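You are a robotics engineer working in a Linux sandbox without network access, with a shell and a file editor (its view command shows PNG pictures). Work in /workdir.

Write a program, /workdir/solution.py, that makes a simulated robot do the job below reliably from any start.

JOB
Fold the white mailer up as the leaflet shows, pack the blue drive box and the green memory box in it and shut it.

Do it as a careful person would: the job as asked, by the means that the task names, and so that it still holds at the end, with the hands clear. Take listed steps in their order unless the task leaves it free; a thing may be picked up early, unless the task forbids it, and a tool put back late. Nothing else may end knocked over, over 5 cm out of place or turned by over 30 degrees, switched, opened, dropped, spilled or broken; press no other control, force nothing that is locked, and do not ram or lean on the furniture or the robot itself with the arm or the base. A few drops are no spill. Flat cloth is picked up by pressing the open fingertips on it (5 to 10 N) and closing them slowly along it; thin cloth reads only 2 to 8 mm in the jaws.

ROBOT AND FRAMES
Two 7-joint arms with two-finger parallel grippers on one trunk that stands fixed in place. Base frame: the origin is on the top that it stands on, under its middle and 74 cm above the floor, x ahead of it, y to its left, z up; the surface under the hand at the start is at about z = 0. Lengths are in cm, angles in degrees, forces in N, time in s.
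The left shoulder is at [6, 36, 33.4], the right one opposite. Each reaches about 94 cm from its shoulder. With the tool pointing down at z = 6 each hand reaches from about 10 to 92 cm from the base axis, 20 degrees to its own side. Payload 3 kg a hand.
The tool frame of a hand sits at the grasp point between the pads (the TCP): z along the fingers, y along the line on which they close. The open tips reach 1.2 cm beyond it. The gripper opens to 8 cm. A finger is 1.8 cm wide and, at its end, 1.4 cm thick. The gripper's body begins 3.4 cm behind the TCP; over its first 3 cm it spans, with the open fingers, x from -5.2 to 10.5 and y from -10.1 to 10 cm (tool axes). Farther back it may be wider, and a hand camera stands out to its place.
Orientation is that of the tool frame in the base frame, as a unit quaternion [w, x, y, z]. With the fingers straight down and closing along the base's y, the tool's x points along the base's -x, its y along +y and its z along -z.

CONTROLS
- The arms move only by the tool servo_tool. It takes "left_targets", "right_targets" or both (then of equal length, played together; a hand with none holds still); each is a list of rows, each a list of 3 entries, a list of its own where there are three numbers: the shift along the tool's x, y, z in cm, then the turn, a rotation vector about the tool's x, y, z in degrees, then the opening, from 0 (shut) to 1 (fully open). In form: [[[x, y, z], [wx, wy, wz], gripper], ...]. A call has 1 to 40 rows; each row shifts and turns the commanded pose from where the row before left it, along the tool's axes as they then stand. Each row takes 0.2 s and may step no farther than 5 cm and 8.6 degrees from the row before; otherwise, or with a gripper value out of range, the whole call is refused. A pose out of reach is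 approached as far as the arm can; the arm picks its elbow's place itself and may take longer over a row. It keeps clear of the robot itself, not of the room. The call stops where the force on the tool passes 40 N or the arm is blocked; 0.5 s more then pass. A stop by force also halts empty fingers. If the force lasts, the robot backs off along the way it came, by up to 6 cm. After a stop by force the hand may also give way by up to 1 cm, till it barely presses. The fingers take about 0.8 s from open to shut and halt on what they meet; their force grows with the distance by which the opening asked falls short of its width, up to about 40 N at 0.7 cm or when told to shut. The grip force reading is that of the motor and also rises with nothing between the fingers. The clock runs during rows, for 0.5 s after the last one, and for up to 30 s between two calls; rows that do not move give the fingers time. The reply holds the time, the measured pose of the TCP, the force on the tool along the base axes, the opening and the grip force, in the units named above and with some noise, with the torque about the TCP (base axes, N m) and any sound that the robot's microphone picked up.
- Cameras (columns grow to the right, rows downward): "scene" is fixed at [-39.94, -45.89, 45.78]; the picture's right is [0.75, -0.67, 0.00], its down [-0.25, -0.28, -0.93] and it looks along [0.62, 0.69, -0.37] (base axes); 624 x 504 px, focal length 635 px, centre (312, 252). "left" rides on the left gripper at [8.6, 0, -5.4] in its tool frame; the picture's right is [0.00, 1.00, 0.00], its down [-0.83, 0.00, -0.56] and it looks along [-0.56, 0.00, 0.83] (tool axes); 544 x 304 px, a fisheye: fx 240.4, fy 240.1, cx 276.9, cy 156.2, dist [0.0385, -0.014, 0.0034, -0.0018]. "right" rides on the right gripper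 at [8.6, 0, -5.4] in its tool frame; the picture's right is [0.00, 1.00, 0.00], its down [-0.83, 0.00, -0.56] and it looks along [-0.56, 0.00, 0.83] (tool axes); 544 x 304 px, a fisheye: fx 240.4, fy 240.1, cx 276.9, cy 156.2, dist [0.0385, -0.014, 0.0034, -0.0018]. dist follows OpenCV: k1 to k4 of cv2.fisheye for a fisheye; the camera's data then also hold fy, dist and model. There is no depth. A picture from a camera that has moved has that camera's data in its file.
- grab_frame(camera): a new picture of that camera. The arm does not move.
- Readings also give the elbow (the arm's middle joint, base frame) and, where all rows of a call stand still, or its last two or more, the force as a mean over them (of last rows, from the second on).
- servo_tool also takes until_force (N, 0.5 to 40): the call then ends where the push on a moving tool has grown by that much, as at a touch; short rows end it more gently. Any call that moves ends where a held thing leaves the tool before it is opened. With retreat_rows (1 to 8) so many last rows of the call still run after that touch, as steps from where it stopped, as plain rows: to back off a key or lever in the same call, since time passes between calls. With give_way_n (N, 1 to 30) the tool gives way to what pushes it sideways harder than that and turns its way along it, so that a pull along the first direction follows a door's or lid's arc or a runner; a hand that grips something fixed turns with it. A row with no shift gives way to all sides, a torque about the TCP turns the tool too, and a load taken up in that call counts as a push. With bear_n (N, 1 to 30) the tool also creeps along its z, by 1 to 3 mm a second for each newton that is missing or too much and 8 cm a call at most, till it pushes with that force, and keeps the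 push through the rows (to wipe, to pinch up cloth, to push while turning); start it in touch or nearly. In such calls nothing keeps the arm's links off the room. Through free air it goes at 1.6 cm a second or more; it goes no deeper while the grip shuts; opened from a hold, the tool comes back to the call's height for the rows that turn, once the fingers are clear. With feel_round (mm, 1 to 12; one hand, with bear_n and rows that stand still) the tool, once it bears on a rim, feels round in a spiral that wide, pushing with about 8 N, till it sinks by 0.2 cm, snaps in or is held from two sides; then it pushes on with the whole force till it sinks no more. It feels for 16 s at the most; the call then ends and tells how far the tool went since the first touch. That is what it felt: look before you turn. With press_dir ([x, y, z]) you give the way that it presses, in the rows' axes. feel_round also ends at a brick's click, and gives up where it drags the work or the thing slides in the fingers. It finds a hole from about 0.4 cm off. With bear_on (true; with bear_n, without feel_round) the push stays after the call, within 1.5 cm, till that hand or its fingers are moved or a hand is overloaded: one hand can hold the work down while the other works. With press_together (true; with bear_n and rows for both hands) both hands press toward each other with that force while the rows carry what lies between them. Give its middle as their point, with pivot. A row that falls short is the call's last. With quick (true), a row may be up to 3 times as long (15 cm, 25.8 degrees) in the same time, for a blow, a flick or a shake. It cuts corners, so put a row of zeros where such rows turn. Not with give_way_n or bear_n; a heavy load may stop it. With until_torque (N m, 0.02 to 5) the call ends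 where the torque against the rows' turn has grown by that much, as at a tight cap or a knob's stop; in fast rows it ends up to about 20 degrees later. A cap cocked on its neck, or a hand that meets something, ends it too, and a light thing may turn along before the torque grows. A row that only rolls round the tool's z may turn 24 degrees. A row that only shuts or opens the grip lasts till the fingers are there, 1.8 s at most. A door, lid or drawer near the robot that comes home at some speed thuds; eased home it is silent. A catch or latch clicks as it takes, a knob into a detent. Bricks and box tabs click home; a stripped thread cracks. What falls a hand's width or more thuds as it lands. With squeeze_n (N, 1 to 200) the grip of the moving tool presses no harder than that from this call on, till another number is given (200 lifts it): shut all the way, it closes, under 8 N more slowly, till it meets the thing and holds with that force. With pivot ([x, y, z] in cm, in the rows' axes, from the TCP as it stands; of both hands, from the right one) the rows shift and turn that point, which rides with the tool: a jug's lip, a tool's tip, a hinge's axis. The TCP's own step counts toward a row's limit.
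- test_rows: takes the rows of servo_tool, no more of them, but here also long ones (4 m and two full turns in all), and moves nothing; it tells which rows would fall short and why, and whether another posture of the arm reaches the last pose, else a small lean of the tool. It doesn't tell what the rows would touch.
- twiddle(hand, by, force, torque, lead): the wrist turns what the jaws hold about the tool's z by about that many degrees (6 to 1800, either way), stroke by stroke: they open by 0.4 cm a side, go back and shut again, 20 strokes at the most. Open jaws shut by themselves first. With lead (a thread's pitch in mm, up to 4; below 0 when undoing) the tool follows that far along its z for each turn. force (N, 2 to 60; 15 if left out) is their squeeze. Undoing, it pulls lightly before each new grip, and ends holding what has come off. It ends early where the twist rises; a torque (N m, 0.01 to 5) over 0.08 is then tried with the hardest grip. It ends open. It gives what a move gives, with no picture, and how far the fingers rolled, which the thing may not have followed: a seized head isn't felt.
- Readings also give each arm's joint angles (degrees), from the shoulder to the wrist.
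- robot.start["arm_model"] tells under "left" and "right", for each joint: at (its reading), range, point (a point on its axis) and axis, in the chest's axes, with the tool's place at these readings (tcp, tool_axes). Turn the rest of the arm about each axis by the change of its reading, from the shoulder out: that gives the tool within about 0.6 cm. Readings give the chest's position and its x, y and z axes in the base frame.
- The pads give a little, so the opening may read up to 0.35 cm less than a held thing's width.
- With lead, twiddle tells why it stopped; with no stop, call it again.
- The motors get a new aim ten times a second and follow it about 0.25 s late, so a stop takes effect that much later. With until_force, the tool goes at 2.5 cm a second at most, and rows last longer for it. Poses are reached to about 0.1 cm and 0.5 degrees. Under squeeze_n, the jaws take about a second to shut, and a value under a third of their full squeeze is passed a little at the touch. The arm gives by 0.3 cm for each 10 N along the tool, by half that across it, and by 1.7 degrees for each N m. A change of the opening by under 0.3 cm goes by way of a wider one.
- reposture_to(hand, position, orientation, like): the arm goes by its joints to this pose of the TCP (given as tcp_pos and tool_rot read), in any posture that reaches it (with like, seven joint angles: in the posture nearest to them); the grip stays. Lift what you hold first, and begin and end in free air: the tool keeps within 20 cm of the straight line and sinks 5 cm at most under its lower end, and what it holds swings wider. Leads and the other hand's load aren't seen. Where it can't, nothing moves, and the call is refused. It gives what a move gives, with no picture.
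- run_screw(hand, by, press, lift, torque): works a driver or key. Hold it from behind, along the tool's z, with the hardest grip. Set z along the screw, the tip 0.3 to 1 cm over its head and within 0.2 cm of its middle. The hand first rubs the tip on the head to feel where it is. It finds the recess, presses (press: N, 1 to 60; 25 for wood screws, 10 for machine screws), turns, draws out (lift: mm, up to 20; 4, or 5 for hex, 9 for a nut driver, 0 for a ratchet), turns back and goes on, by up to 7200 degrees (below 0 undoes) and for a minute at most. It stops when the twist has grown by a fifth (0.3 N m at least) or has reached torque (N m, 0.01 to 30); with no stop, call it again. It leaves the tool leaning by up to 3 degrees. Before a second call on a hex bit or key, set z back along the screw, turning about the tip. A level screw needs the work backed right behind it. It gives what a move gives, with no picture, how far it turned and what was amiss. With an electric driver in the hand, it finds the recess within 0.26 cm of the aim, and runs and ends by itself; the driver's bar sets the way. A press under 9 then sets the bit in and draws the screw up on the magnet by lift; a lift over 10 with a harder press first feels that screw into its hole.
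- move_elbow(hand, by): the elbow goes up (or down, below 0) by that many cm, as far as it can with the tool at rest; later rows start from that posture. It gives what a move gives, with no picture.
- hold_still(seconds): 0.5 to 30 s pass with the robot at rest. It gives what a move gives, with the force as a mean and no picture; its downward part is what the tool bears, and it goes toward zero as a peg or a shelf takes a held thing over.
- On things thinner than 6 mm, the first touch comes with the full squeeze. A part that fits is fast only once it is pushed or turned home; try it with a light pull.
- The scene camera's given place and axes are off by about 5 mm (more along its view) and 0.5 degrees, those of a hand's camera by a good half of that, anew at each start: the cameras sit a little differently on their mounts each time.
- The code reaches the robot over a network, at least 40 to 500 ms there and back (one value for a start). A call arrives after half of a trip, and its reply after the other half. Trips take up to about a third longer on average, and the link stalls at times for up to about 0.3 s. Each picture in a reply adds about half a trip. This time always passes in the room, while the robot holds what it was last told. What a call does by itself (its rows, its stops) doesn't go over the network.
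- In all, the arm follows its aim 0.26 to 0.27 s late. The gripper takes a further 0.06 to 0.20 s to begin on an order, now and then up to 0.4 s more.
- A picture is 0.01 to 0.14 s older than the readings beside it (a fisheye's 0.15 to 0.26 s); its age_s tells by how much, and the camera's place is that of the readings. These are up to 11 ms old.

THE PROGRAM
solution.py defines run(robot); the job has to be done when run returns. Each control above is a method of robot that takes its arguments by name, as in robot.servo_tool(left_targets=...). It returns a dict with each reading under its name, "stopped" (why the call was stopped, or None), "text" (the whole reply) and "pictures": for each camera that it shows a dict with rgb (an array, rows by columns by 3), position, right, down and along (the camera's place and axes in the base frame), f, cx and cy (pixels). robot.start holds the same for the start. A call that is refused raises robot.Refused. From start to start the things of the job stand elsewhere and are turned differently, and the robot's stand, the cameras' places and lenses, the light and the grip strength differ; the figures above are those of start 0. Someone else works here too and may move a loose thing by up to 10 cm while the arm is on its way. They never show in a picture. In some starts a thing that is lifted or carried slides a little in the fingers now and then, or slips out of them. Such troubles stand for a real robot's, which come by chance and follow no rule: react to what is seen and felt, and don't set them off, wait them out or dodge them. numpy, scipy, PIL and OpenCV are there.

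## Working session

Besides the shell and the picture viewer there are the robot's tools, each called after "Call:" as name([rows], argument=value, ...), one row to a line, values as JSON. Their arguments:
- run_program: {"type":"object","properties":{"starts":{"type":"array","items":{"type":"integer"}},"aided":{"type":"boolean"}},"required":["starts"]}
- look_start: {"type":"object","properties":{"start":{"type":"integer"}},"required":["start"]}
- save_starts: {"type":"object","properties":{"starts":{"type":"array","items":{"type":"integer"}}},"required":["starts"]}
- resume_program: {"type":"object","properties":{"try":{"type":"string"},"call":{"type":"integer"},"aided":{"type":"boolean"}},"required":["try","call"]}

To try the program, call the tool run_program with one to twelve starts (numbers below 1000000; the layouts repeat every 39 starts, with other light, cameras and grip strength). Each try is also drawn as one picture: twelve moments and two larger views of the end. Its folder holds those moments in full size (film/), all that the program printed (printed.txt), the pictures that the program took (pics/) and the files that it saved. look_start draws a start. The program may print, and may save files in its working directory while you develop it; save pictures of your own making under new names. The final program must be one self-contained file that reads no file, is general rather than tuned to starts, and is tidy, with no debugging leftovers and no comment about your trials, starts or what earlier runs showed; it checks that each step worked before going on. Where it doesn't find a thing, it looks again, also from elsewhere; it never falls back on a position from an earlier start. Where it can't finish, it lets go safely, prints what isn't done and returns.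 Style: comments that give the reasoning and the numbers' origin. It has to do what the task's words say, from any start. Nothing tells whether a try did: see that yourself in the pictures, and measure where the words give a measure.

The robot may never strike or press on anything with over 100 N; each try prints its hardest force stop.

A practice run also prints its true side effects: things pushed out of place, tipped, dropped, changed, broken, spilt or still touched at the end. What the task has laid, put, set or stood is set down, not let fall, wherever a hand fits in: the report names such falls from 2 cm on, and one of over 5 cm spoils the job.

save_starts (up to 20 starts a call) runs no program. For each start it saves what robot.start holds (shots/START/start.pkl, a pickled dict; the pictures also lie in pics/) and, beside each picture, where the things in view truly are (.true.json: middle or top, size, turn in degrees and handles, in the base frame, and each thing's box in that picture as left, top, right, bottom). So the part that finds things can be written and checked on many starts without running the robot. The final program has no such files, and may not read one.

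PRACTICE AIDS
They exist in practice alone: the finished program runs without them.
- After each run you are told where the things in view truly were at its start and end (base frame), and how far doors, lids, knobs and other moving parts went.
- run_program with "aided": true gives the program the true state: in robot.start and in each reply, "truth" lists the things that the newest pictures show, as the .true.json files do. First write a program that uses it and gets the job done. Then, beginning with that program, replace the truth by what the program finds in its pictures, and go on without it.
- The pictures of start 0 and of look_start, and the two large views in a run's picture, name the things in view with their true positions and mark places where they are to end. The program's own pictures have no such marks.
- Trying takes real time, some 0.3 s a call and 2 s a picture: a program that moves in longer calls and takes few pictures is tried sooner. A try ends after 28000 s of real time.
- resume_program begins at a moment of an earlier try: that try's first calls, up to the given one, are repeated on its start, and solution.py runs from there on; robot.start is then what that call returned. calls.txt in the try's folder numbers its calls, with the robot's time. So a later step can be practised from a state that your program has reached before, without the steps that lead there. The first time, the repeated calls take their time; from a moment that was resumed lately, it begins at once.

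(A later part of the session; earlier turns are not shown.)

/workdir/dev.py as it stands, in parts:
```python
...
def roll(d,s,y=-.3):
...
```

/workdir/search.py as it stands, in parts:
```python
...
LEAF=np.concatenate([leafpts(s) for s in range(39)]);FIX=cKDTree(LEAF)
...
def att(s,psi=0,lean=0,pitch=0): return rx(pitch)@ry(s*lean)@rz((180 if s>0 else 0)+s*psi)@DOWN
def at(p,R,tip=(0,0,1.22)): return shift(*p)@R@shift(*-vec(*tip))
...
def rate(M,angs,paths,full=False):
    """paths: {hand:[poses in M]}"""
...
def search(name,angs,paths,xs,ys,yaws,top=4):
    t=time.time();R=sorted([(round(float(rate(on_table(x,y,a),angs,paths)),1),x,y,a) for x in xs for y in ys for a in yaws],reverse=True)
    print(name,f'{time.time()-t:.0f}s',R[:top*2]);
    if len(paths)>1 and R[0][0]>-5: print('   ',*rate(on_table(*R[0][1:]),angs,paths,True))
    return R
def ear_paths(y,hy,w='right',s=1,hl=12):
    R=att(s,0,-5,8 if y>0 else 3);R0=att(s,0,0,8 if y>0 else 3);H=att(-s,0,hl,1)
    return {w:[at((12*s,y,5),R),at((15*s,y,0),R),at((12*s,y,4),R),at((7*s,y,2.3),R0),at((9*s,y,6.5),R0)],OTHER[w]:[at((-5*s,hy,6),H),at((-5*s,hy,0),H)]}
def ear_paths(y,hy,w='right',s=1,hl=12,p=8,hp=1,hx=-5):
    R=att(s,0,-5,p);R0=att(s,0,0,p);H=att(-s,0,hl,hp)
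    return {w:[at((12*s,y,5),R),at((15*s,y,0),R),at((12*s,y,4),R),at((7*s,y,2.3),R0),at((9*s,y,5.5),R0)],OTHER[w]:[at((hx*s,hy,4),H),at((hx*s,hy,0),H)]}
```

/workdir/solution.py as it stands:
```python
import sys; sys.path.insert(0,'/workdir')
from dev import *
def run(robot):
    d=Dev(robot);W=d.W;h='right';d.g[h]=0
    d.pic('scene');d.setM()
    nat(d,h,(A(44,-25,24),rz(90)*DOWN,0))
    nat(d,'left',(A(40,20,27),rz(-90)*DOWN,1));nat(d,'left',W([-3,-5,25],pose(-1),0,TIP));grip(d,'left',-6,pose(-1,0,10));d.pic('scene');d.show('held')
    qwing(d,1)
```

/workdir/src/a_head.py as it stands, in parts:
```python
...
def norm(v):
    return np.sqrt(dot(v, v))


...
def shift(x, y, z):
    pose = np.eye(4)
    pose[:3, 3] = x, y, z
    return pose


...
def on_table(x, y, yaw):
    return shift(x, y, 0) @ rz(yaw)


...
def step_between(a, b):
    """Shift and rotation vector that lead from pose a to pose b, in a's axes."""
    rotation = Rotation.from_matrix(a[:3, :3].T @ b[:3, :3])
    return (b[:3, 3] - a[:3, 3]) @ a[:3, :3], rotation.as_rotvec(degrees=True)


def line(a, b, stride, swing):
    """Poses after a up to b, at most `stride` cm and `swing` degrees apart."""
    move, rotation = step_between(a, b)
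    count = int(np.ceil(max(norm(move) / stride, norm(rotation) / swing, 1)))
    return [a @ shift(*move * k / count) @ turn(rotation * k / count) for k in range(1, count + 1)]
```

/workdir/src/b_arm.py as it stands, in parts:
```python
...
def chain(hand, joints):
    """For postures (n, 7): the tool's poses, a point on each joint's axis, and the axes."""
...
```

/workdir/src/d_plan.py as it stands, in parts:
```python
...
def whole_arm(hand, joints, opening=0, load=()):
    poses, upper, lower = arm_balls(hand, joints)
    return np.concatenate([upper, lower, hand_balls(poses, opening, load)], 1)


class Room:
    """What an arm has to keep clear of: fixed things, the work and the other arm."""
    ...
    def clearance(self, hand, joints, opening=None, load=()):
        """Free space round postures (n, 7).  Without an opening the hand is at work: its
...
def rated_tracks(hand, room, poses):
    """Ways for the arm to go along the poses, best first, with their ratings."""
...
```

```bash
cd /workdir; for r in 050 056 058 059 060; do echo "#$r"; tail -n +4 runs/${r}_start10/solution.py; echo; done; sed 's/  */ /g;s/\[ /[/g;s/ \]/]/g' runs/050_start10/log.txt | grep -v ">>" | cut -c1-130 | sed -n '1,6p;11,17p;28,40p'; sed 's/  */ /g;s/\[ /[/g;s/ \]/]/g' runs/056_start10/log.txt | cut -c1-150
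```

```text
#050
    d=Dev(robot);W=d.W
    d.jump('right',W([-14,-6,8],pose(-1),0,TIP))
    def free(s): h=d.hand(-s);d.up(h,8);d.go(h,W([-14*s,-6,8],pose(-s),0,TIP));d.pic('scene');d.setM()
    for s in(-1,1):
        ear(d,s,7.9,7.9,4,140);free(s)
    wall(d,1,1,-30,33,33)
    d.pic('scene');d.setM();d.go('left',W([14,-6,8],pose(1),0,TIP))
    for s in(-1,1):
        ear(d,s,-7.9,-4.5,4,140)
        if s==1:
            w=d.hand(1);d.go(w,W([10,-1,7],pose(1),0,TIP),W([15,-1,7],pose(1),0,TIP))
            P=lift(d,w,pose(1,0,-5,3),(8.83,-1),(1,0),12.1,.33,[(a,11.7) for a in(8,16,24,32,40,48,56,64)]);d.still(3);d.pic(w);d.show('top',w)
            d.go(w,P(9,9),P(13,7));d.show('strip',w);d.go(w,P(12,10),W([10,-8,11],pose(1),0,TIP))
        free(s)
    d.go('left',W([18,-10,12],pose(1),0,TIP))
    wall(d,-1,-1,45,-12,-12)
    d.pic('scene');d.pic('left');d.pic('right');d.show('end')

#056
    d=Dev(robot);W=d.W
    d.pic('scene');d.setM()
    d.go('right',W([-12,-3,14],pose(-1,-90),1,TIP))
    shold(d,-1);d.setM()
    roll(d,1)
    d.pic('right');d.still(3);d.go('left',(*d.cmd['left'],.5),(*d.cmd['left'],.5));d.show('open');d.up('left',8)
    d.pic('right');d.show('end');p,R=d.cmd['right'];d.go('right',(p+[0,0,2.5],R,None),step=.2);d.still(3);d.show('free')

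#058
    d=Dev(robot);W=d.W
    d.pic('right');d.setM();d.go('right',W([-12,0,8],pose(-1,180,78),0,TIP),W([-13,-3,14],pose(-1,180,78),0,TIP));d.jump('right',W([-16,-5,14],pose(-1,-90),0,TIP))
    d.go('left',W([10,-7,12],pose(1,-90),0,TIP))
    P=lambda z,g:W([6.6,-5.4-z*.1,z],pose(1,0,3,6),g,TIP)
    d.go('left',P(9,.4));d.go('left',P(4,.4),step=1.5);d.go('left',P(4,0),P(4,0));d.go('left',P(3.7,0),step=.1);d.pic('left');d.show('hold','left');d.setM()
    roll(d,-1)
    d.still(1);d.go('right',(*d.cmd['right'],.5),(*d.cmd['right'],.5));d.show('open');d.up('right',9);d.go('left',P(4,.5),P(4,.5),P(10,.5))
    d.pic('scene');d.show('end')

#059
    d=Dev(robot);W=d.W
    d.pic('right');d.setM();h='right'
    K=lambda z,g:W([-8.5,-.3,z],pose(-1,-90),g,TIP)
    d.go(h,K(2.3,.5));d.go(h,*[K(2.3,0)]*6,squeeze_n=10);d.show('shut',h)
    for z in(1.8,1.3,1): d.go(h,K(z,0),step=.15);d.show('press',h)
    d.go(h,K(1.8,.5),K(1.8,.5),K(10,.5),squeeze_n=200);d.show('end')

#060
    d=Dev(robot);W=d.W
    def park(h): sg=1 if h=='left' else -1;d.jump(h,(A(34,30*sg,22),rz(-90*sg)*DOWN,1))
    d.pic('right');d.setM();h='right';d.go(h,W([-9,-7,13],pose(-1,-90),.4,TIP));park('left')
    for R,c,yaw in((pose(-1),(30,2),0),(pose(1),(27,0),-90)):
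        grip(d,h,2.5,R);carry(d,h,c,yaw);ungrip(d,h);d.pic(h);d.setM();d.show('carried',h);log(d.c,d.yaw)
    park('right');d.pic('scene')
    pack(d,'green memory box',-90,0,(0,.35,1.7));park('left');d.setM()
    pack(d,'blue drive box',0,27,(0,0,3.9))

jump right [52. 0. 0. 167. 4. 21. -44.] 0.03955895729518488 [33.4, 0.2, 18.4, 167.0, 3.3, 20.6, -43.5]
9 push r:[-14.3 7.7 1.4] F[-17.9 0.8 10.] w0.0 |M[0. 0. 0.2] 0 0 
10 lift r:[-12. 7.8 5.6] F[-11. 2.1 14.1] w0.0 |M[0. 0. 0.2] 0 0 lbe=56
11 rel r:[-14.7 7.6 2.9] F[-0.2 -0.3 -0.8] w0.0 |M[0. 0. 0.2] 0 0 lbe=25
12 fold r:[-6.4 7.7 3.9] F[-0.7 0.6 0.3] w0.0 |M[0. 0. 0.2] 0 0 lbe=143
14 ear r:[-10.1 7.6 7.7] F[0.2 1. 0.3] w0.0 |M[0. 0. 0.2] 0 0 lbe=82
30 ear l:[10.3 7.5 7.9] F[0.4 0.7 -0.1] w0.0 |M[0. 0. 0.2] 0 0 lbe=82 rbe=83
36 grip l:[8.5 7.9 4.4] F[-1.4 -0.1 0.2] w0.27 |M[0. 0.1 0.2] 0 0 lbe=82 rbe=90
37 turned l:[8.5 2.7 4.2] F[1.8 3.1 12.6] w0.27 |M[0.1 -0. 0.2] 0 0 B=63 rbe=90
38 slip l:[8.6 1.9 3.5] F[-0.8 3. 17.3] w0.27 |M[0.1 -0. 0.2] 0 0 B=75 lbe=82 rbe=90
39 slip l:[8.6 1.2 2.5] F[-1.8 3.5 13.6] w0.27 |M[0.1 -0. 0.2] 0 0 B=89 lbe=82 rbe=90
42 open l:[8.5 3.9 4.6] F[-0.4 0.3 0.2] w3.95 |M[0. 0.1 0.2] 0 0 B=45 rbe=83
43 up l:[8.1 4. 10.6] F[-0. -0.3 1.2] w3.95 |M[0. 0.1 0.2] 0 0 B=45 lbe=82 rbe=83
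78 push l:[22. -1.1 1.3] F[16.7 -3.3 8.] w0.01 |M[-0.1 -0.2 0.2] 0 0 B=44 lbe=82 lfe=81 rbe=83 rfe=82
79 lift l:[14.7 -0.8 11.9] F[0.3 1.4 1.1] w0.01 |M[-0.2 -0.2 0.2] 1 0 B=44 lbe=82 lfe=81 rbe=83 rfe=82 ri=14 ro=41 rt=28
80 top l:[14.7 -0.8 12.] F[0.7 1.5 0.9] w0.01 |M[-0.2 -0.2 0.2] 0 0 B=44 lbe=82 lfe=81 rbe=83 rfe=82 ri=14 ro=41 rt=28
81 strip l:[22.5 -1.2 8.7] F[0.1 -0.6 0.2] w0.01 |M[-0.1 -0.3 0.2] 0 0 B=44 lbe=82 lfe=81 rbe=83 rfe=82 ri=3 ro=17 rt=11
89 grip r:[-8.5 -7.9 4.3] F[-0.1 -0.4 0.2] w0.29 |M[0. 0. 0.2] 0 0 B=44 lbe=82 lfe=90 rbe=83 rfe=82 ri=3 ro=17 rt=11
90 turned r:[-8.5 -3.4 4.6] F[-0.1 -1.5 5.2] w0.29 |M[-0. -0.1 0.2] 0 0 B=42 F=56 lbe=82 lfe=90 rfe=82 ri=3 ro=17 rt=11
91 slip r:[-8.4 -2.5 4.2] F[-0.9 -3.8 20.9] w0.29 |M[0.1 0.2 0.2] 0 0 B=42 F=65 lbe=82 lfe=90 rfe=82 ri=3 ro=17 rt=11
92 slip r:[-8.4 -1.5 2.9] F[-2.9 3.6 20.3] w0.29 |M[0.1 0.2 0.2] 0 0 B=42 F=83 lbe=82 lfe=91 rfe=82 ri=3 ro=17 rt=11
95 open r:[-8.5 -4.1 4.7] F[0.6 -1.1 -0.2] w3.93 |M[-0.1 0.2 0.2] 0 0 B=41 F=44 lbe=82 lfe=81 rfe=82 ri=3 ro=17 rt=11
96 up r:[-8.6 -4. 10.7] F[0.5 0.3 -0.7] w3.93 |M[-0.1 0.2 0.2] 0 0 B=41 F=44 lbe=82 lfe=81 rfe=82 ri=3 ro=17 rt=11
96 end l:[17.9 -9.8 13.2] F[-0.3 -0.2 0.1] w0.01 r:[-8.6 -4. 10.7] F[0.5 0.3 -0.7] w3.93 |M[-0.1 0.2 0.2] 0 0 B=41 F=44 lbe=82 lfe
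jump right [20. 24. 1. 155. 110. 71. 0.] 0 [7.4, 8.4, 7.8, 162.4, 100.8, 75.0, 9.2]
4 S r:[-9.1 1. 7.9] F[-1.8 -0.4 29.3] w7.91 |M[0. 0.1 0.2] 0 0 B=42 F=44 lbe=82 lfe=81 rbe=83 rfe=82 ri=3 ro=17 rt=11
5 S r:[-9.2 -0.7 7.6] F[-3.6 -4.7 25.3] w7.85 |M[0. 0.1 0.2] 0 0 B=58 F=44 lbe=81 lfe=81 rbe=83 rfe=82 ri=3 ro=17 rt=11
6 S r:[-9.2 -0.9 7.2] F[-3.4 -0.9 34.6] w7.92 |M[0. 0.1 0.2] 0 0 B=59 F=44 lbe=81 lfe=81 rbe=83 rfe=82 ri=3 ro=17 rt=11
7 S r:[-9.2 -0.2 6.9] F[-1.5 0.7 25.5] w4.93 |M[0. 0.1 0.2] 0 0 B=66 F=65 lbe=80 lfe=81 rbe=83 rfe=82 ri=3 ro=17 rt=11
8 S r:[-9.1 -0. 6.4] F[-3.1 -1. 19.3] w2.91 |M[0. 0.1 0.2] 0 0 B=75 F=76 lbe=81 lfe=82 rfe=82 ri=3 ro=17 rt=11
9 S r:[-9.2 -0. 6.] F[-0.6 -0.4 16.2] w1.29 |M[0. 0.1 0.2] 0 0 B=83 F=85 lbe=80 lfe=82 rfe=82 ri=3 ro=17 rt=11
10 S r:[-9.2 0. 5.7] F[-2.5 0.4 21.7] w0.8 |M[0. 0.1 0.2] 0 0 B=86 F=88 lbe=80 lfe=81 rfe=82 ri=3 ro=17 rt=11
12 start l:[21.6 -0.3 4.7] F[-0.3 -0.3 0.] w0.03 |M[0. 0. 0.2] 0 0 B=89 F=91 lbe=79 lfe=81 rbe=83 rfe=82 ri=3 ro=15 rt=11
13 60 l:[16. -0.3 10.6] F[1.9 1.4 0.4] w0.03 |M[0. 0. 0.2] 1 0 B=89 F=91 lbe=80 lfe=81 rbe=85 rfe=87 ri=11 ro=43 rt=24
14 90 l:[10.2 -0.3 12.1] F[-0.3 0.6 0.6] w0.03 |M[0. 0. 0.2] 1 0 B=89 F=91 lbe=80 lfe=81 rbe=88 rfe=89 ri=10 ro=75 rt=24
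17 178 l:[7.3 -0.1 7.5] F[-0. -1.1 2.] w3.96 |M[0. 0. 0.2] 0 0 B=89 F=91 lbe=79 lfe=81 rbe=89 rfe=89 ri=14 ro=87 rt=80
18 down l:[7. -0.1 3.7] F[0.8 -1.5 1.1] w4.03 |M[0. 0. 0.2] 0 0 B=89 F=91 lbe=79 lfe=81 rbe=90 rfe=90 ri=40 ro=90 rt=99
19 shut l:[8.5 -0.3 3.7] F[0.5 0.7 8.6] w0.88 |M[-0. -0.1 0.2] 0 0 B=89 F=91 lbe=79 lfe=80 rbe=90 rfe=90 ri=110 ro=90 rt=70
[20.1, 18.5, 19.3, 154.0, -34.5, 10.0, -105.3]
20 press l:[8.5 -0.3 3.7] F[-0.4 -0.2 0.3] w1.17 |M[0. 0. 0.2] 0 0 B=89 F=91 lbe=79 lfe=81 rbe=90 rfe=90 ri=103 ro=90 rt=76
 >> heard: click, click
21 press l:[8.4 -0.4 2.8] F[0.6 4.9 13.5] w1.17 |M[-0. -0.1 0.2] 0 0 B=89 F=91 lbe=79 lfe=81 rbe=90 rfe=90 ri=93 ro=90 rt=87
22 press l:[8.4 -0.4 2.8] F[-0.4 4.9 23.8] w1.17 |M[-0. -0.1 0.2] 0 0 B=89 F=91 lbe=79 lfe=80 rbe=90 rfe=90 ri=91 ro=90 rt=90
24 open l:[8.4 -0.5 2.8] F[0. 0. -0.2] w4.0 r:[-9.2 -0.1 5.6] F[-1.4 -0.7 15.9] w0.26 |M[-0. -0.1 0.2] 0 0 B=89 F=91 lbe=79 lfe=80 rbe=90 rfe=90 ri=91
25 end l:[8.5 -0.7 9.9] F[0.3 0.7 -0.2] w4.0 r:[-9.2 -0.1 5.6] F[-1. -0.2 14.2] w0.26 |M[-0. -0.1 0.2] 0 0 F=91 lbe=79 lfe=80 rbe=90 rfe=90 ri=91 ro=9
27 free l:[8.5 -0.7 9.9] F[0.9 0.3 1.] w4.0 r:[-9.2 0. 7.7] F[0.2 -0.5 -0.6] w0.31 |M[-0. -0.1 0.2] 0 0 B=84 F=88 lbe=78 lfe=80 rbe=89 rfe=90 ri=91 ro
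```

```bash
cd /workdir; cat >> search.py <<'E'
def wall_paths(w,s,k,p0,p1,u=3.9,v=2.3,psi=-90,lean=0):
    G=lambda th,p,dz=0:at((8.5*s,k*(5.4+v*cos(th)-u*sin(th)),.15+v*sin(th)+u*cos(th)+dz),att(s,psi,lean,p),(0,0,.3))
    return {w:[G(0,p0,4),G(0,p0),G(abs(p1-p0),p1),G(93,p1),G(50,p1-k*42),G(50,p1-k*42,5)]}
def K(s,x,z,w=4,l=0,p=0): R=att(s,-90,l,p);return at((s*x,-.3,z),R,(0,np.sign(-s*R[0,1])*(1.34+w/2),1.22))
def roll_path(s,p=0): return [K(s,21,6,0,-15,p),K(s,20.6,3.3,0,-12,p),K(s,15,9.2,0,-12,p),K(s,9,10.8,0,-3),K(s,4,6.3),K(s,6.5,1,1.2),K(s,6.5,9,1.2)]
def strip_path(s,psi=-90,p=3): R=att(s,psi,-10,p);return [at((s*x,-.3,z),R) for x,z in((23,4),(23,0),(19,7),(15,10.5),(22,8))]
def s_path(s,lean=78): return [at((8.1*s,y,z),att(s,180,lean,p),(-.89,0,1.22)) for y,z,p in((1,9,-8),(-.7,5.5,-8),(0,4.1,0))]
def hold_path(s,x,y,l=8,p=1,z=0): return [at((x*s,y,z+d),att(s,0,l,p)) for d in(4,0)]
EB={('back ear',1):82,('back ear',-1):82};EF={('front ear',1):82,('front ear',-1):82}
def LK(s): return {('outer',s):90,('top',s):90,('inner',s):90}
BOX={**EB,**EF,**LK(1),**LK(-1),'back':84,'front':84}
E
cat > t.py <<'E'
from search import *
X=range(8,31,3);Y=range(-15,16,5);AL=range(-180,180,15)
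for w,s in(('right',1),('left',-1)):
  search('backwall '+w,[EB,{**EB,'back':45}],wall_paths(w,s,1,-30,33),range(4,15,2),range(-12,13,3),range(-130,-40,10),2)
B45={**EB,'back':45}
for w,s in(('right',1),('left',-1),('left',1),('right',-1)):
  print('==',w,s)
  search('front ear',[B45],ear_paths(-7.9,-4.5,w,s,p=3,hp=1,hl=8,hx=-5),X,Y,AL,2)
  search('front wall',[{**B45,**EF}],wall_paths(w,s,-1,45,-12),X,Y,AL,2)
  search('strip',[B45],{w:strip_path(s,0),OTHER[w]:hold_path(-s,5,-4)},X,Y,AL,2)
  search('S+roll',[{**B45,**EF,'front':45},{**EB,**EF,'back':90,'front':90}],{w:roll_path(s),OTHER[w]:s_path(-s)},X,Y,AL,2)
  search('2nd',[{**EB,**EF,'back':84,'front':84,**LK(-s)}],{w:strip_path(s)+roll_path(s),OTHER[w]:hold_path(-s,6.6,-5.8,3,6,4)},X,Y,AL,2)
E
python t.py | grep -v "^    "
```

```text
backwall right 6s [(0.2, 6, -6, -100), (0.1, 4, -6, -100), (-0.0, 10, -6, -110), (-0.1, 8, -6, -100)]
backwall left 6s [(0.4, 14, -3, -130), (0.2, 12, 3, -130), (0.1, 14, -6, -130), (0.1, 14, -12, -130)]
== right 1
front ear 6s [(1.1, 20, 0, -90), (1.0, 20, 5, -75), (0.6, 17, -10, -30), (0.5, 17, -10, -15)]
front wall 2s [(1.3, 20, -5, 135), (0.9, 20, -10, 120), (0.2, 20, -5, -90), (-0.2, 20, 0, -60)]
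strip 10s [(2.5, 20, 5, -75), (2.3, 8, 10, -60), (2.0, 17, 10, -60), (1.7, 17, 10, -75)]
S+roll 7s [(0.3, 26, -15, -75), (0.1, 26, 0, 105), (0.1, 23, -5, -75), (0.1, 23, -10, -75)]
2nd 42s [(1.1, 26, 10, -75), (1.1, 26, 10, -90), (1.0, 29, 0, -75), (1.0, 29, -5, -75)]
== left -1
front ear 5s [(1.0, 20, -5, -105), (0.5, 17, -15, -135), (0.4, 26, -15, -75), (0.4, 17, 10, 60)]
front wall 3s [(2.6, 14, -10, 135), (2.3, 17, -10, 165), (1.4, 14, -5, 165), (1.3, 14, -10, 165)]
strip 8s [(2.5, 23, -10, -90), (2.4, 26, -15, -75), (2.4, 14, -10, -120), (2.3, 11, -10, -120)]
S+roll 6s [(2.5, 23, -10, -75), (1.3, 26, -15, -75), (0.9, 20, -10, -75), (0.3, 23, -10, -90)]
2nd 36s [(1.1, 29, -10, -60), (1.1, 29, -10, -75), (1.1, 26, -10, -90), (1.1, 26, -15, -90)]
== left 1
front ear 4s [(2.9, 23, -10, 120), (2.8, 20, -10, 120), (2.0, 20, -5, 135), (0.9, 14, -10, -15)]
front wall 2s [(1.2, 20, -5, 135), (1.1, 17, -10, -15), (0.8, 20, -10, 120), (-0.4, 17, -10, 120)]
strip 8s [(2.4, 26, -15, 105), (1.6, 17, -15, -45), (1.2, 14, -15, -30), (1.1, 11, -15, -45)]
S+roll 7s [(1.4, 20, -10, 120), (1.3, 26, -15, 105), (0.7, 26, -15, 90), (0.6, 23, -10, 120)]
2nd 37s [(1.1, 26, -10, 105), (1.1, 26, -10, -150), (1.1, 26, -15, 120), (1.1, 26, -15, 105)]
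== right -1
front ear 6s [(2.7, 17, -10, 120), (2.3, 23, -15, 75), (1.4, 17, -10, 135), (1.0, 17, -10, -15)]
front wall 3s [(2.9, 14, -5, 165), (2.4, 14, -10, 165), (2.0, 17, -10, 165), (0.9, 14, -10, 135)]
strip 9s [(1.9, 20, -5, -90), (1.8, 23, -15, -90), (1.7, 20, -10, -90), (1.7, 17, -5, -75)]
S+roll 7s [(0.8, 26, -15, 105), (0.6, 17, 0, -75), (0.3, 26, -15, 90), (0.2, 14, 10, -45)]
2nd 44s [(1.1, 23, 15, 75), (1.1, 23, 10, 105), (1.1, 20, 15, 105), (1.1, 20, 15, 90)]
```

```bash
cd /workdir; cat >> search.py <<'E'
BACK=np.array([(-5-z*.51,y,z) for y in range(-28,29,2) for z in range(2,27,2)]);FIX=cKDTree(np.concatenate([LEAF,BACK]))
B45={**EB,'back':45}
E
cat > t.py <<'E'
from search import *
for p0,p1 in((-55,5),(-45,12),(-65,-5)):
  for w,s in(('right',1),('left',-1)):
    search(f'backwall {p0} '+w,[EB,{**EB,'back':45}],wall_paths(w,s,1,p0,p1),range(4,15,2),range(-12,13,3),range(-130,-40,10),2)
    print(rate(on_table(6,0,-90),[EB],wall_paths(w,s,1,p0,p1)))
E
cat > t2.py <<'E'
from search import *
X=range(17,28,2);Y=range(-16,1,3);AL=range(80,151,10)
ALL={}
for w,s in(('left',1),('right',-1)):
  for p in(3,12):
    ALL['fe',s,p]=search(f'front ear {s} {p}',[B45],ear_paths(-7.9,-6.5,w,s,p=p,hp=p,hl=8,hx=-5),X,Y,AL,2)
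  for p0,p1 in((45,-12),(35,-20)):
    ALL['fw',s,p0]=search(f'front wall {s} {p0}',[{**B45,**EF}],wall_paths(w,s,-1,p0,p1),X,Y,AL,2)
  ALL['st',s]=search('strip',[B45],{w:strip_path(s,0),OTHER[w]:hold_path(-s,5,-4)},X,Y,AL,2)
  ALL['S',s]=search('S+roll',[{**B45,**EF,'front':45},{**EB,**EF,'back':90,'front':90}],{w:roll_path(s),OTHER[w]:s_path(-s)},X,Y,AL,2)
  ALL['2',s]=search('2nd',[{**EB,**EF,'back':84,'front':84,**LK(-s)}],{w:strip_path(s)+roll_path(s),OTHER[w]:hold_path(-s,6.6,-5.8,9,6,4)},X,Y,AL,2)
import pickle;pickle.dump(ALL,open('/tmp/all.pkl','wb'))
E
python t.py > /tmp/o1 & python t2.py; wait; cat /tmp/o1
```

```text
front ear 1 3 2s [(2.0, 21, -10, 130), (2.0, 21, -10, 120), (2.0, 21, -13, 120), (2.0, 21, -13, 110)]
    1.9522683774515095 2.0 [ 52.    7.3  14.6 162.3   9.7  14.7   7. ] 2.6 [ 20.6  21.2  22.4 159.6   2.7   3.4 -90.7] 2.1 2.9
front ear 1 12 1s [(2.0, 21, -13, 120), (2.0, 21, -13, 110), (1.9, 19, -7, 130), (1.9, 19, -10, 120)]
    1.9518199762993846 2.0 [ 22.7  14.   37.5 155.3  10.7  18.9 -11. ] 2.3 [  33.8   17.6    9.4  158.8   29.7   15.6 -105.5] 2.1 1.5
front wall 1 45 1s [(1.3, 21, -7, 130), (1.3, 19, -10, 120), (1.0, 21, -13, 120), (0.4, 19, -7, 130)]
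front wall 1 35 1s [(0.9, 21, -13, 120), (0.8, 21, -10, 120), (0.7, 21, -7, 130), (0.2, 23, -7, 130)]
strip 1s [(2.7, 25, -13, 100), (2.7, 25, -16, 100), (2.4, 25, -10, 110), (2.2, 25, -13, 110)]
    2.737894180377787 3.0 [ 53.8   6.5   5.3 164.8  -4.3  19.2 -17. ] 2.7 [  33.3   19.9   15.5  156.8   95.2    1.7 -147.4] 3.6 1.9
S+roll 3s [(2.8, 25, -13, 100), (2.8, 25, -16, 100), (2.8, 23, -13, 110), (2.6, 21, -13, 110)]
    2.782310656878288 2.8 [ 12.4   4.4  47.1 161.3 -16.4  30.9 -95. ] 2.8 [ -3.8  28.7  -4.4 159.2  74.   77.8  -8.3] 6.4 1.9
2nd 18s [(2.1, 25, -13, 100), (2.1, 25, -16, 110), (2.1, 25, -16, 100), (2.1, 23, -13, 110)]
    2.093567398066617 2.1 [  53.8    6.5    5.3  164.8   -4.3   19.2 -107. ] 2.7 [ -7.1   8.9  40.8 166.9  30.6   9.6 -96.4] 2.1 9.0
front ear -1 3 2s [(2.0, 17, -10, 120), (1.9, 17, -10, 130), (1.6, 23, -13, 80), (1.6, 23, -16, 80)]
    2.013613356514313 2.0 [ 51.3   3.8 -13.4 168.2 -17.4  12.3 -65. ] 3.0 [ 64.3  24.5   4.8 155.3   1.8  -8.1   6.9] 2.1 2.0
front ear -1 12 1s [(1.5, 17, -10, 120), (0.8, 23, -16, 80), (0.7, 17, -10, 130), (0.5, 23, -13, 80)]
    1.523391128298319 1.5 [ 56.8   5.3 -16.1 162.9  -3.   24.8 -77. ] 2.9 [ 36.4  28.2  26.2 155.5   0.   -9.2  -0.2] 2.1 2.0
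front wall -1 45 1s [(0.1, 17, -10, 150), (0.1, 17, -10, 120), (-0.1, 17, -7, 150), (-0.3, 17, -10, 130)]
front wall -1 35 1s [(1.5, 17, -10, 150), (1.2, 17, -10, 120), (0.7, 17, -10, 130), (0.5, 17, -7, 150)]
strip 2s [(1.7, 19, -7, 130), (1.4, 17, -7, 130), (1.2, 17, -7, 140), (1.0, 21, -10, 120)]
    1.7311142153986627 1.7 [ 69.1   9.  -48.  168.8 -38.    6.  -71. ] 2.9 [ 76.9  23.4  -3.8 158.5   4.7  -9.6  18.9] 11.2 2.3
S+roll 3s [(1.1, 27, -4, 110), (0.6, 27, -10, 100), (0.6, 27, -16, 100), (0.6, 25, -10, 90)]
    1.0866196054996973 1.2 [ -64.6  -11.4   93.6  169.8  -16.4   12.3 -155. ] 1.1 [-45.2  69.   46.3 161.2 130.   49.1 -56.2] 6.4 1.7
2nd 17s [(1.7, 21, -1, 110), (1.4, 21, -1, 120), (1.4, 21, -7, 120), (1.3, 19, -1, 110)]
    1.6762105951785566 1.7 [ -67.5   47.    78.4  166.1  -88.3   56.2 -107. ] 2.3 [ 15.4  14.2  27.4 167.  -32.3  -5.8   4.6] 2.1 5.7
backwall -55 right 6s [(1.2, 8, 6, -50), (0.1, 8, -6, -70), (0.0, 10, -12, -50), (0.0, 6, 6, -50)]
-5
backwall -55 left 6s [(2.3, 14, -12, -130), (2.3, 12, -6, -130), (2.2, 14, -6, -130), (2.2, 14, -9, -130)]
-5
backwall -45 right 6s [(0.4, 8, 6, -50), (0.2, 8, -6, -80), (-0.4, 8, -6, -70), (-0.5, 10, -12, -50)]
-5
backwall -45 left 6s [(3.0, 14, -9, -130), (2.9, 14, -6, -130), (2.9, 14, -12, -130), (2.9, 12, -6, -130)]
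-5
backwall -65 right 6s [(0.6, 8, 6, -50), (0.5, 8, -6, -70), (0.4, 8, -3, -100), (0.4, 6, 6, -50)]
-5
backwall -65 left 6s [(1.9, 12, -3, -130), (1.9, 12, -6, -130), (1.9, 12, -9, -130), (1.9, 12, -12, -130)]
-5
```

```bash
cd /workdir
cat >> src/d_plan.py <<'E'
class Route:
    """A way through free air between two postures, made of straight moves of the joints."""

    def __init__(self, hand, room, start, goal, opening, load):
        self.hand, self.room, self.opening, self.load = hand, room, opening, load
        self.ends = np.array([start, goal])
        self.room_at_ends = room.clearance(hand, self.ends, opening, load)

    def is_free(self, a, b, margin):
        joints = np.linspace(a, b, int(np.abs(b - a).max() / 3) + 3)
        tcp = chain(self.hand, joints)[0][:, :3, 3]
        # reposture_to allows a detour of 20 cm and a dip of 5 cm.
        if (norm(tcp - np.linspace(tcp[0], tcp[-1], len(tcp))).max() > 16
                or tcp[:, 2].min() < min(tcp[0, 2], tcp[-1, 2]) - 3.5):
            return False
        # The ends may lie close to the work, so the margin asked grows with the way from them.
        way = np.abs(joints[:, None] - self.ends).max(-1)
        needed = np.minimum(margin, (self.room_at_ends - 0.3 + way / 25).min(1))
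        return np.all(self.room.clearance(self.hand, joints, self.opening, self.load) > needed)

    def search(self, margin):
        """Grow a tree from either end till they meet, then leave out the needless corners."""
        random = np.random.default_rng(0)
        trees = [[[end]] for end in self.ends]
        for attempt in range(1500):
            mine, theirs = trees[attempt % 2], trees[1 - attempt % 2]
            way = mine[0]
            if attempt:
                target = self.ends[0] + random.random() * (self.ends[1] - self.ends[0])
                target += random.normal(0, min(15 + attempt / 4, 70), 7)
                target = np.clip(target, JOINT_LOW + 6, JOINT_HIGH - 6)
                way = min(mine, key=lambda w: norm(w[-1] - target))
                target = way[-1] + (target - way[-1]) * random.uniform(0.3, 1)
                if not self.is_free(way[-1], target, margin):
                    continue
                way = way + [target]
                mine.append(way)
            for rest in sorted(theirs, key=lambda w: norm(w[-1] - way[-1]))[:2]:
                if self.is_free(way[-1], rest[-1], margin):
                    return self.shortened((way + rest[::-1])[::-1 if attempt % 2 else 1], margin)
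        return None

    def shortened(self, way, margin):
        corners, k = [], 0
        while k < len(way) - 1:
            k = next(n for n in range(len(way) - 1, k, -1)
                     if n == k + 1 or self.is_free(way[k], way[n], margin))
            corners.append(way[k])
        return corners


E
cat > src/e_rig.py <<'E'
# ---------------------------------------------------------------- driving the robot

class Mishap(Exception):
    """A move was stopped, or did not feel as it should; the step is tried again."""


class Rig:
    """The robot's controls in terms of base-frame poses."""

    def __init__(self, robot):
        self.robot, self.reading = robot, robot.start
        self.aim = {hand: self.pose(hand) for hand in HANDS}
        self.opening = {hand: min(self.width(hand), 8) for hand in HANDS}
        self.clicks = 0

    def pose(self, hand):
        pose = shift(*self.reading[hand + "_tcp_pos"])
        pose[:3, :3] = Rotation.from_quat(np.roll(self.reading[hand + "_tool_rot"], -1)).as_matrix()
        return pose

    def joints(self, hand):
        return vec(*self.reading[hand + "_joint angles"])

    def force(self, hand):
        return vec(*self.reading[hand + "_contact_force"])

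    def width(self, hand):
        return max(self.reading[hand + "_grip_width"], 0)

    def balls(self, hand):
        return whole_arm(hand, self.joints(hand), self.width(hand))[0]

    def call(self, control, **arguments):
        self.reading = getattr(self.robot, control)(**arguments)
        self.clicks += self.reading["text"].count("click")

    def wait(self, seconds):
        self.call("hold_still", seconds=seconds)

    def play(self, hand, stroke, **options):
        """Go through (pose, opening, stride) waypoints; the stride, in cm a row, sets the speed."""
        rows, aims = [], [self.aim[hand]]
        for pose, opening, stride in stroke:
            for aim in line(aims[-1], pose, stride, min(8, 2 + 4 * stride)):
                move, rotation = step_between(aims[-1], aim)
                rows.append([move.tolist(), rotation.tolist(), float(np.clip(opening / 8, 0, 1))])
                aims.append(aim)
        for first in range(0, len(rows), 40):
            part = rows[first:first + 40]
            self.call("servo_tool", **{hand + "_targets": part}, **options)
            self.aim[hand], self.opening[hand] = aims[first + len(part)], part[-1][2] * 8
            if self.reading["stopped"] or "out of reach" in self.reading["text"]:
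                # Either event makes the robot take the reached poses as its aim.
                self.aim = {h: self.pose(h) for h in HANDS}
                raise Mishap(self.reading["stopped"] or "a pose was out of reach")

    def jaws(self, hand, opening, rows=2, **options):
        self.play(hand, [(self.aim[hand], opening, 1)] * rows, **options)

    def nudge(self, hand, move, stride):
        self.play(hand, [(shift(*move) @ self.aim[hand], self.opening[hand], stride)])

    def press(self, hand, direction, force, limit):
        """Advance till the hand pushes with this force; tell whether it met anything."""
        gone = 0
        while gone < limit:
            missing = force + self.force(hand) @ direction
            if missing < 0.2 * force:
                return True
            step = min(missing / 33, 0.5)  # the arm gives by 0.3 cm for 10 N
            self.nudge(hand, direction * step, 0.12)
            gone += step
        return force + self.force(hand) @ direction < 0.5 * force

    def reposture(self, hand, joints):
        pose = chain(hand, joints)[0][0]
        turned = np.roll(Rotation.from_matrix(pose[:3, :3]).as_quat(), 1)
        self.call("reposture_to", hand=hand, position=pose[:3, 3].tolist(),
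                  orientation=turned.tolist(), like=joints.tolist())
        self.aim[hand] = self.pose(hand)
        if self.reading["stopped"]:
            raise Mishap(self.reading["stopped"])

    def picture(self, camera):
        return self.robot.grab_frame(camera=camera)["pictures"][camera]


E
cat > devrt.py <<'E'
"""development runtime: loads src/*.py into one namespace and adds logging"""
import glob,time,pickle,os
for _f in sorted(glob.glob(os.environ.get('SRC','/workdir/src')+'/*.py')): exec(compile(open(_f).read(),_f,'exec'))
np.set_printoptions(precision=1,suppress=True,linewidth=200)
LOG=open('log.txt','w');ST=open('states.pkl','wb')
def log(*a): print(*a,file=LOG,flush=True)
SH={'back wall':'back','front wall':'front','lid':'lid','tuck flap':'tuck'}
for _s,_n in((1,'right'),(-1,'left')):
    for _a,_b in(('back ear',)*2,('front ear',)*2,('inner wall','inner'),('outer wall','outer'),('wall top','top'),('lid wing','wing')): SH[f'{_n} {_a}']=(_b,_s)
def short(k): return k[:1].upper() if isinstance(k,str) else 'lr'[k[1]>0]+''.join(w[0] for w in k[0].split())
class Spy:
    def __init__(s,robot,n=0):
        s.r=robot;s.start=robot.start;s.Refused=robot.Refused;s.n=n;s.T={};s.ang={};s.last=s.start
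        if 'left_tcp_pos' not in s.start: s.start=s.hold_still(seconds=.5)
        s.note(s.start)
    def note(s,r):
        for t in r.get('truth',[]):
            s.T[t['name']]=t
            if 'now' in t: s.ang[SH[t['name'][13:]]]=t['now']
    def M(s): t=s.T['white mailer'];return on_table(*t['centre'][:2],t['yaw'])
    def __getattr__(s,name):
        def f(**kw):
            try: r=getattr(s.r,name)(**kw)
            except s.Refused as e: log('  REFUSED',name,str(e)[:150]);raise
            s.n+=1;s.note(r)
            if name=='grab_frame':
                pickle.dump(dict(pic=r['pictures'][kw['camera']],cam=kw['camera'],r={k:v for k,v in s.last.items() if k!='pictures'},T=dict(s.T),ang=dict(s.ang)),open(f'pic{s.n:03d}.pkl','wb'))
            elif 'left_tcp_pos' in r:
                s.last=r;pickle.dump({'n':s.n,**{k:v for k,v in r.items() if k!='pictures'}},ST);ST.flush()
                if name=='reposture_to' and np.abs(vec(*kw['like'])-r[kw['hand']+'_joint angles']).max()>8: log('  posture',vec(*kw['like']),r[kw['hand']+'_joint angles'])
                for l in r['text'].split('\n'):
                    if not l.startswith(('time','left_','right_','chest','left joints allow','right joints allow','stops so far','hardest press')): log(f'  {s.n}>>',l[:130])
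            return r
        return f
E
cat > solution.py <<'E'
exec(open('/workdir/devrt.py').read())
def run(robot):
    t0=time.time();robot=Spy(robot);rig=Rig(robot)
    g=np.mgrid[-30:70:2.,-70:70:2.].reshape(2,-1).T;z=np.clip(2*np.maximum(g[:,0]-33,-5-g[:,0]),0,27)
    fixed=cKDTree(np.c_[g,z][z>0])
    def view(h,x,y,z,yaw,tilt=34):
        room=Room(fixed,np.zeros((1,3)),rig.balls(OTHER[h]))
        pose=shift(x,y,z)@rz(yaw)@ry(180+tilt)@shift(-8.6,0,5.4)
        t,r=rated_tracks(h,room,[pose]);t1=time.time()
        way=Route(h,room,rig.joints(h),t[0,0],8,()).search(2.5)
        log(h,t[0,0],r[0].round(1),len(way),round(time.time()-t1,2))
        for q in way: rig.reposture(h,q)
        rig.picture(h)
    for h in HANDS: view(h,24,42*SIDE[h],36,0)
    for h in HANDS:
        s=SIDE[h]
        view(h,16,14*s,36,0);view(h,20,0,36,-90*s);view(h,24,42*s,36,0)
    rig.picture('scene');log(rig.reading['time'],time.time()-t0,time.ctime(t0))
E
```

```text
(no output)
```

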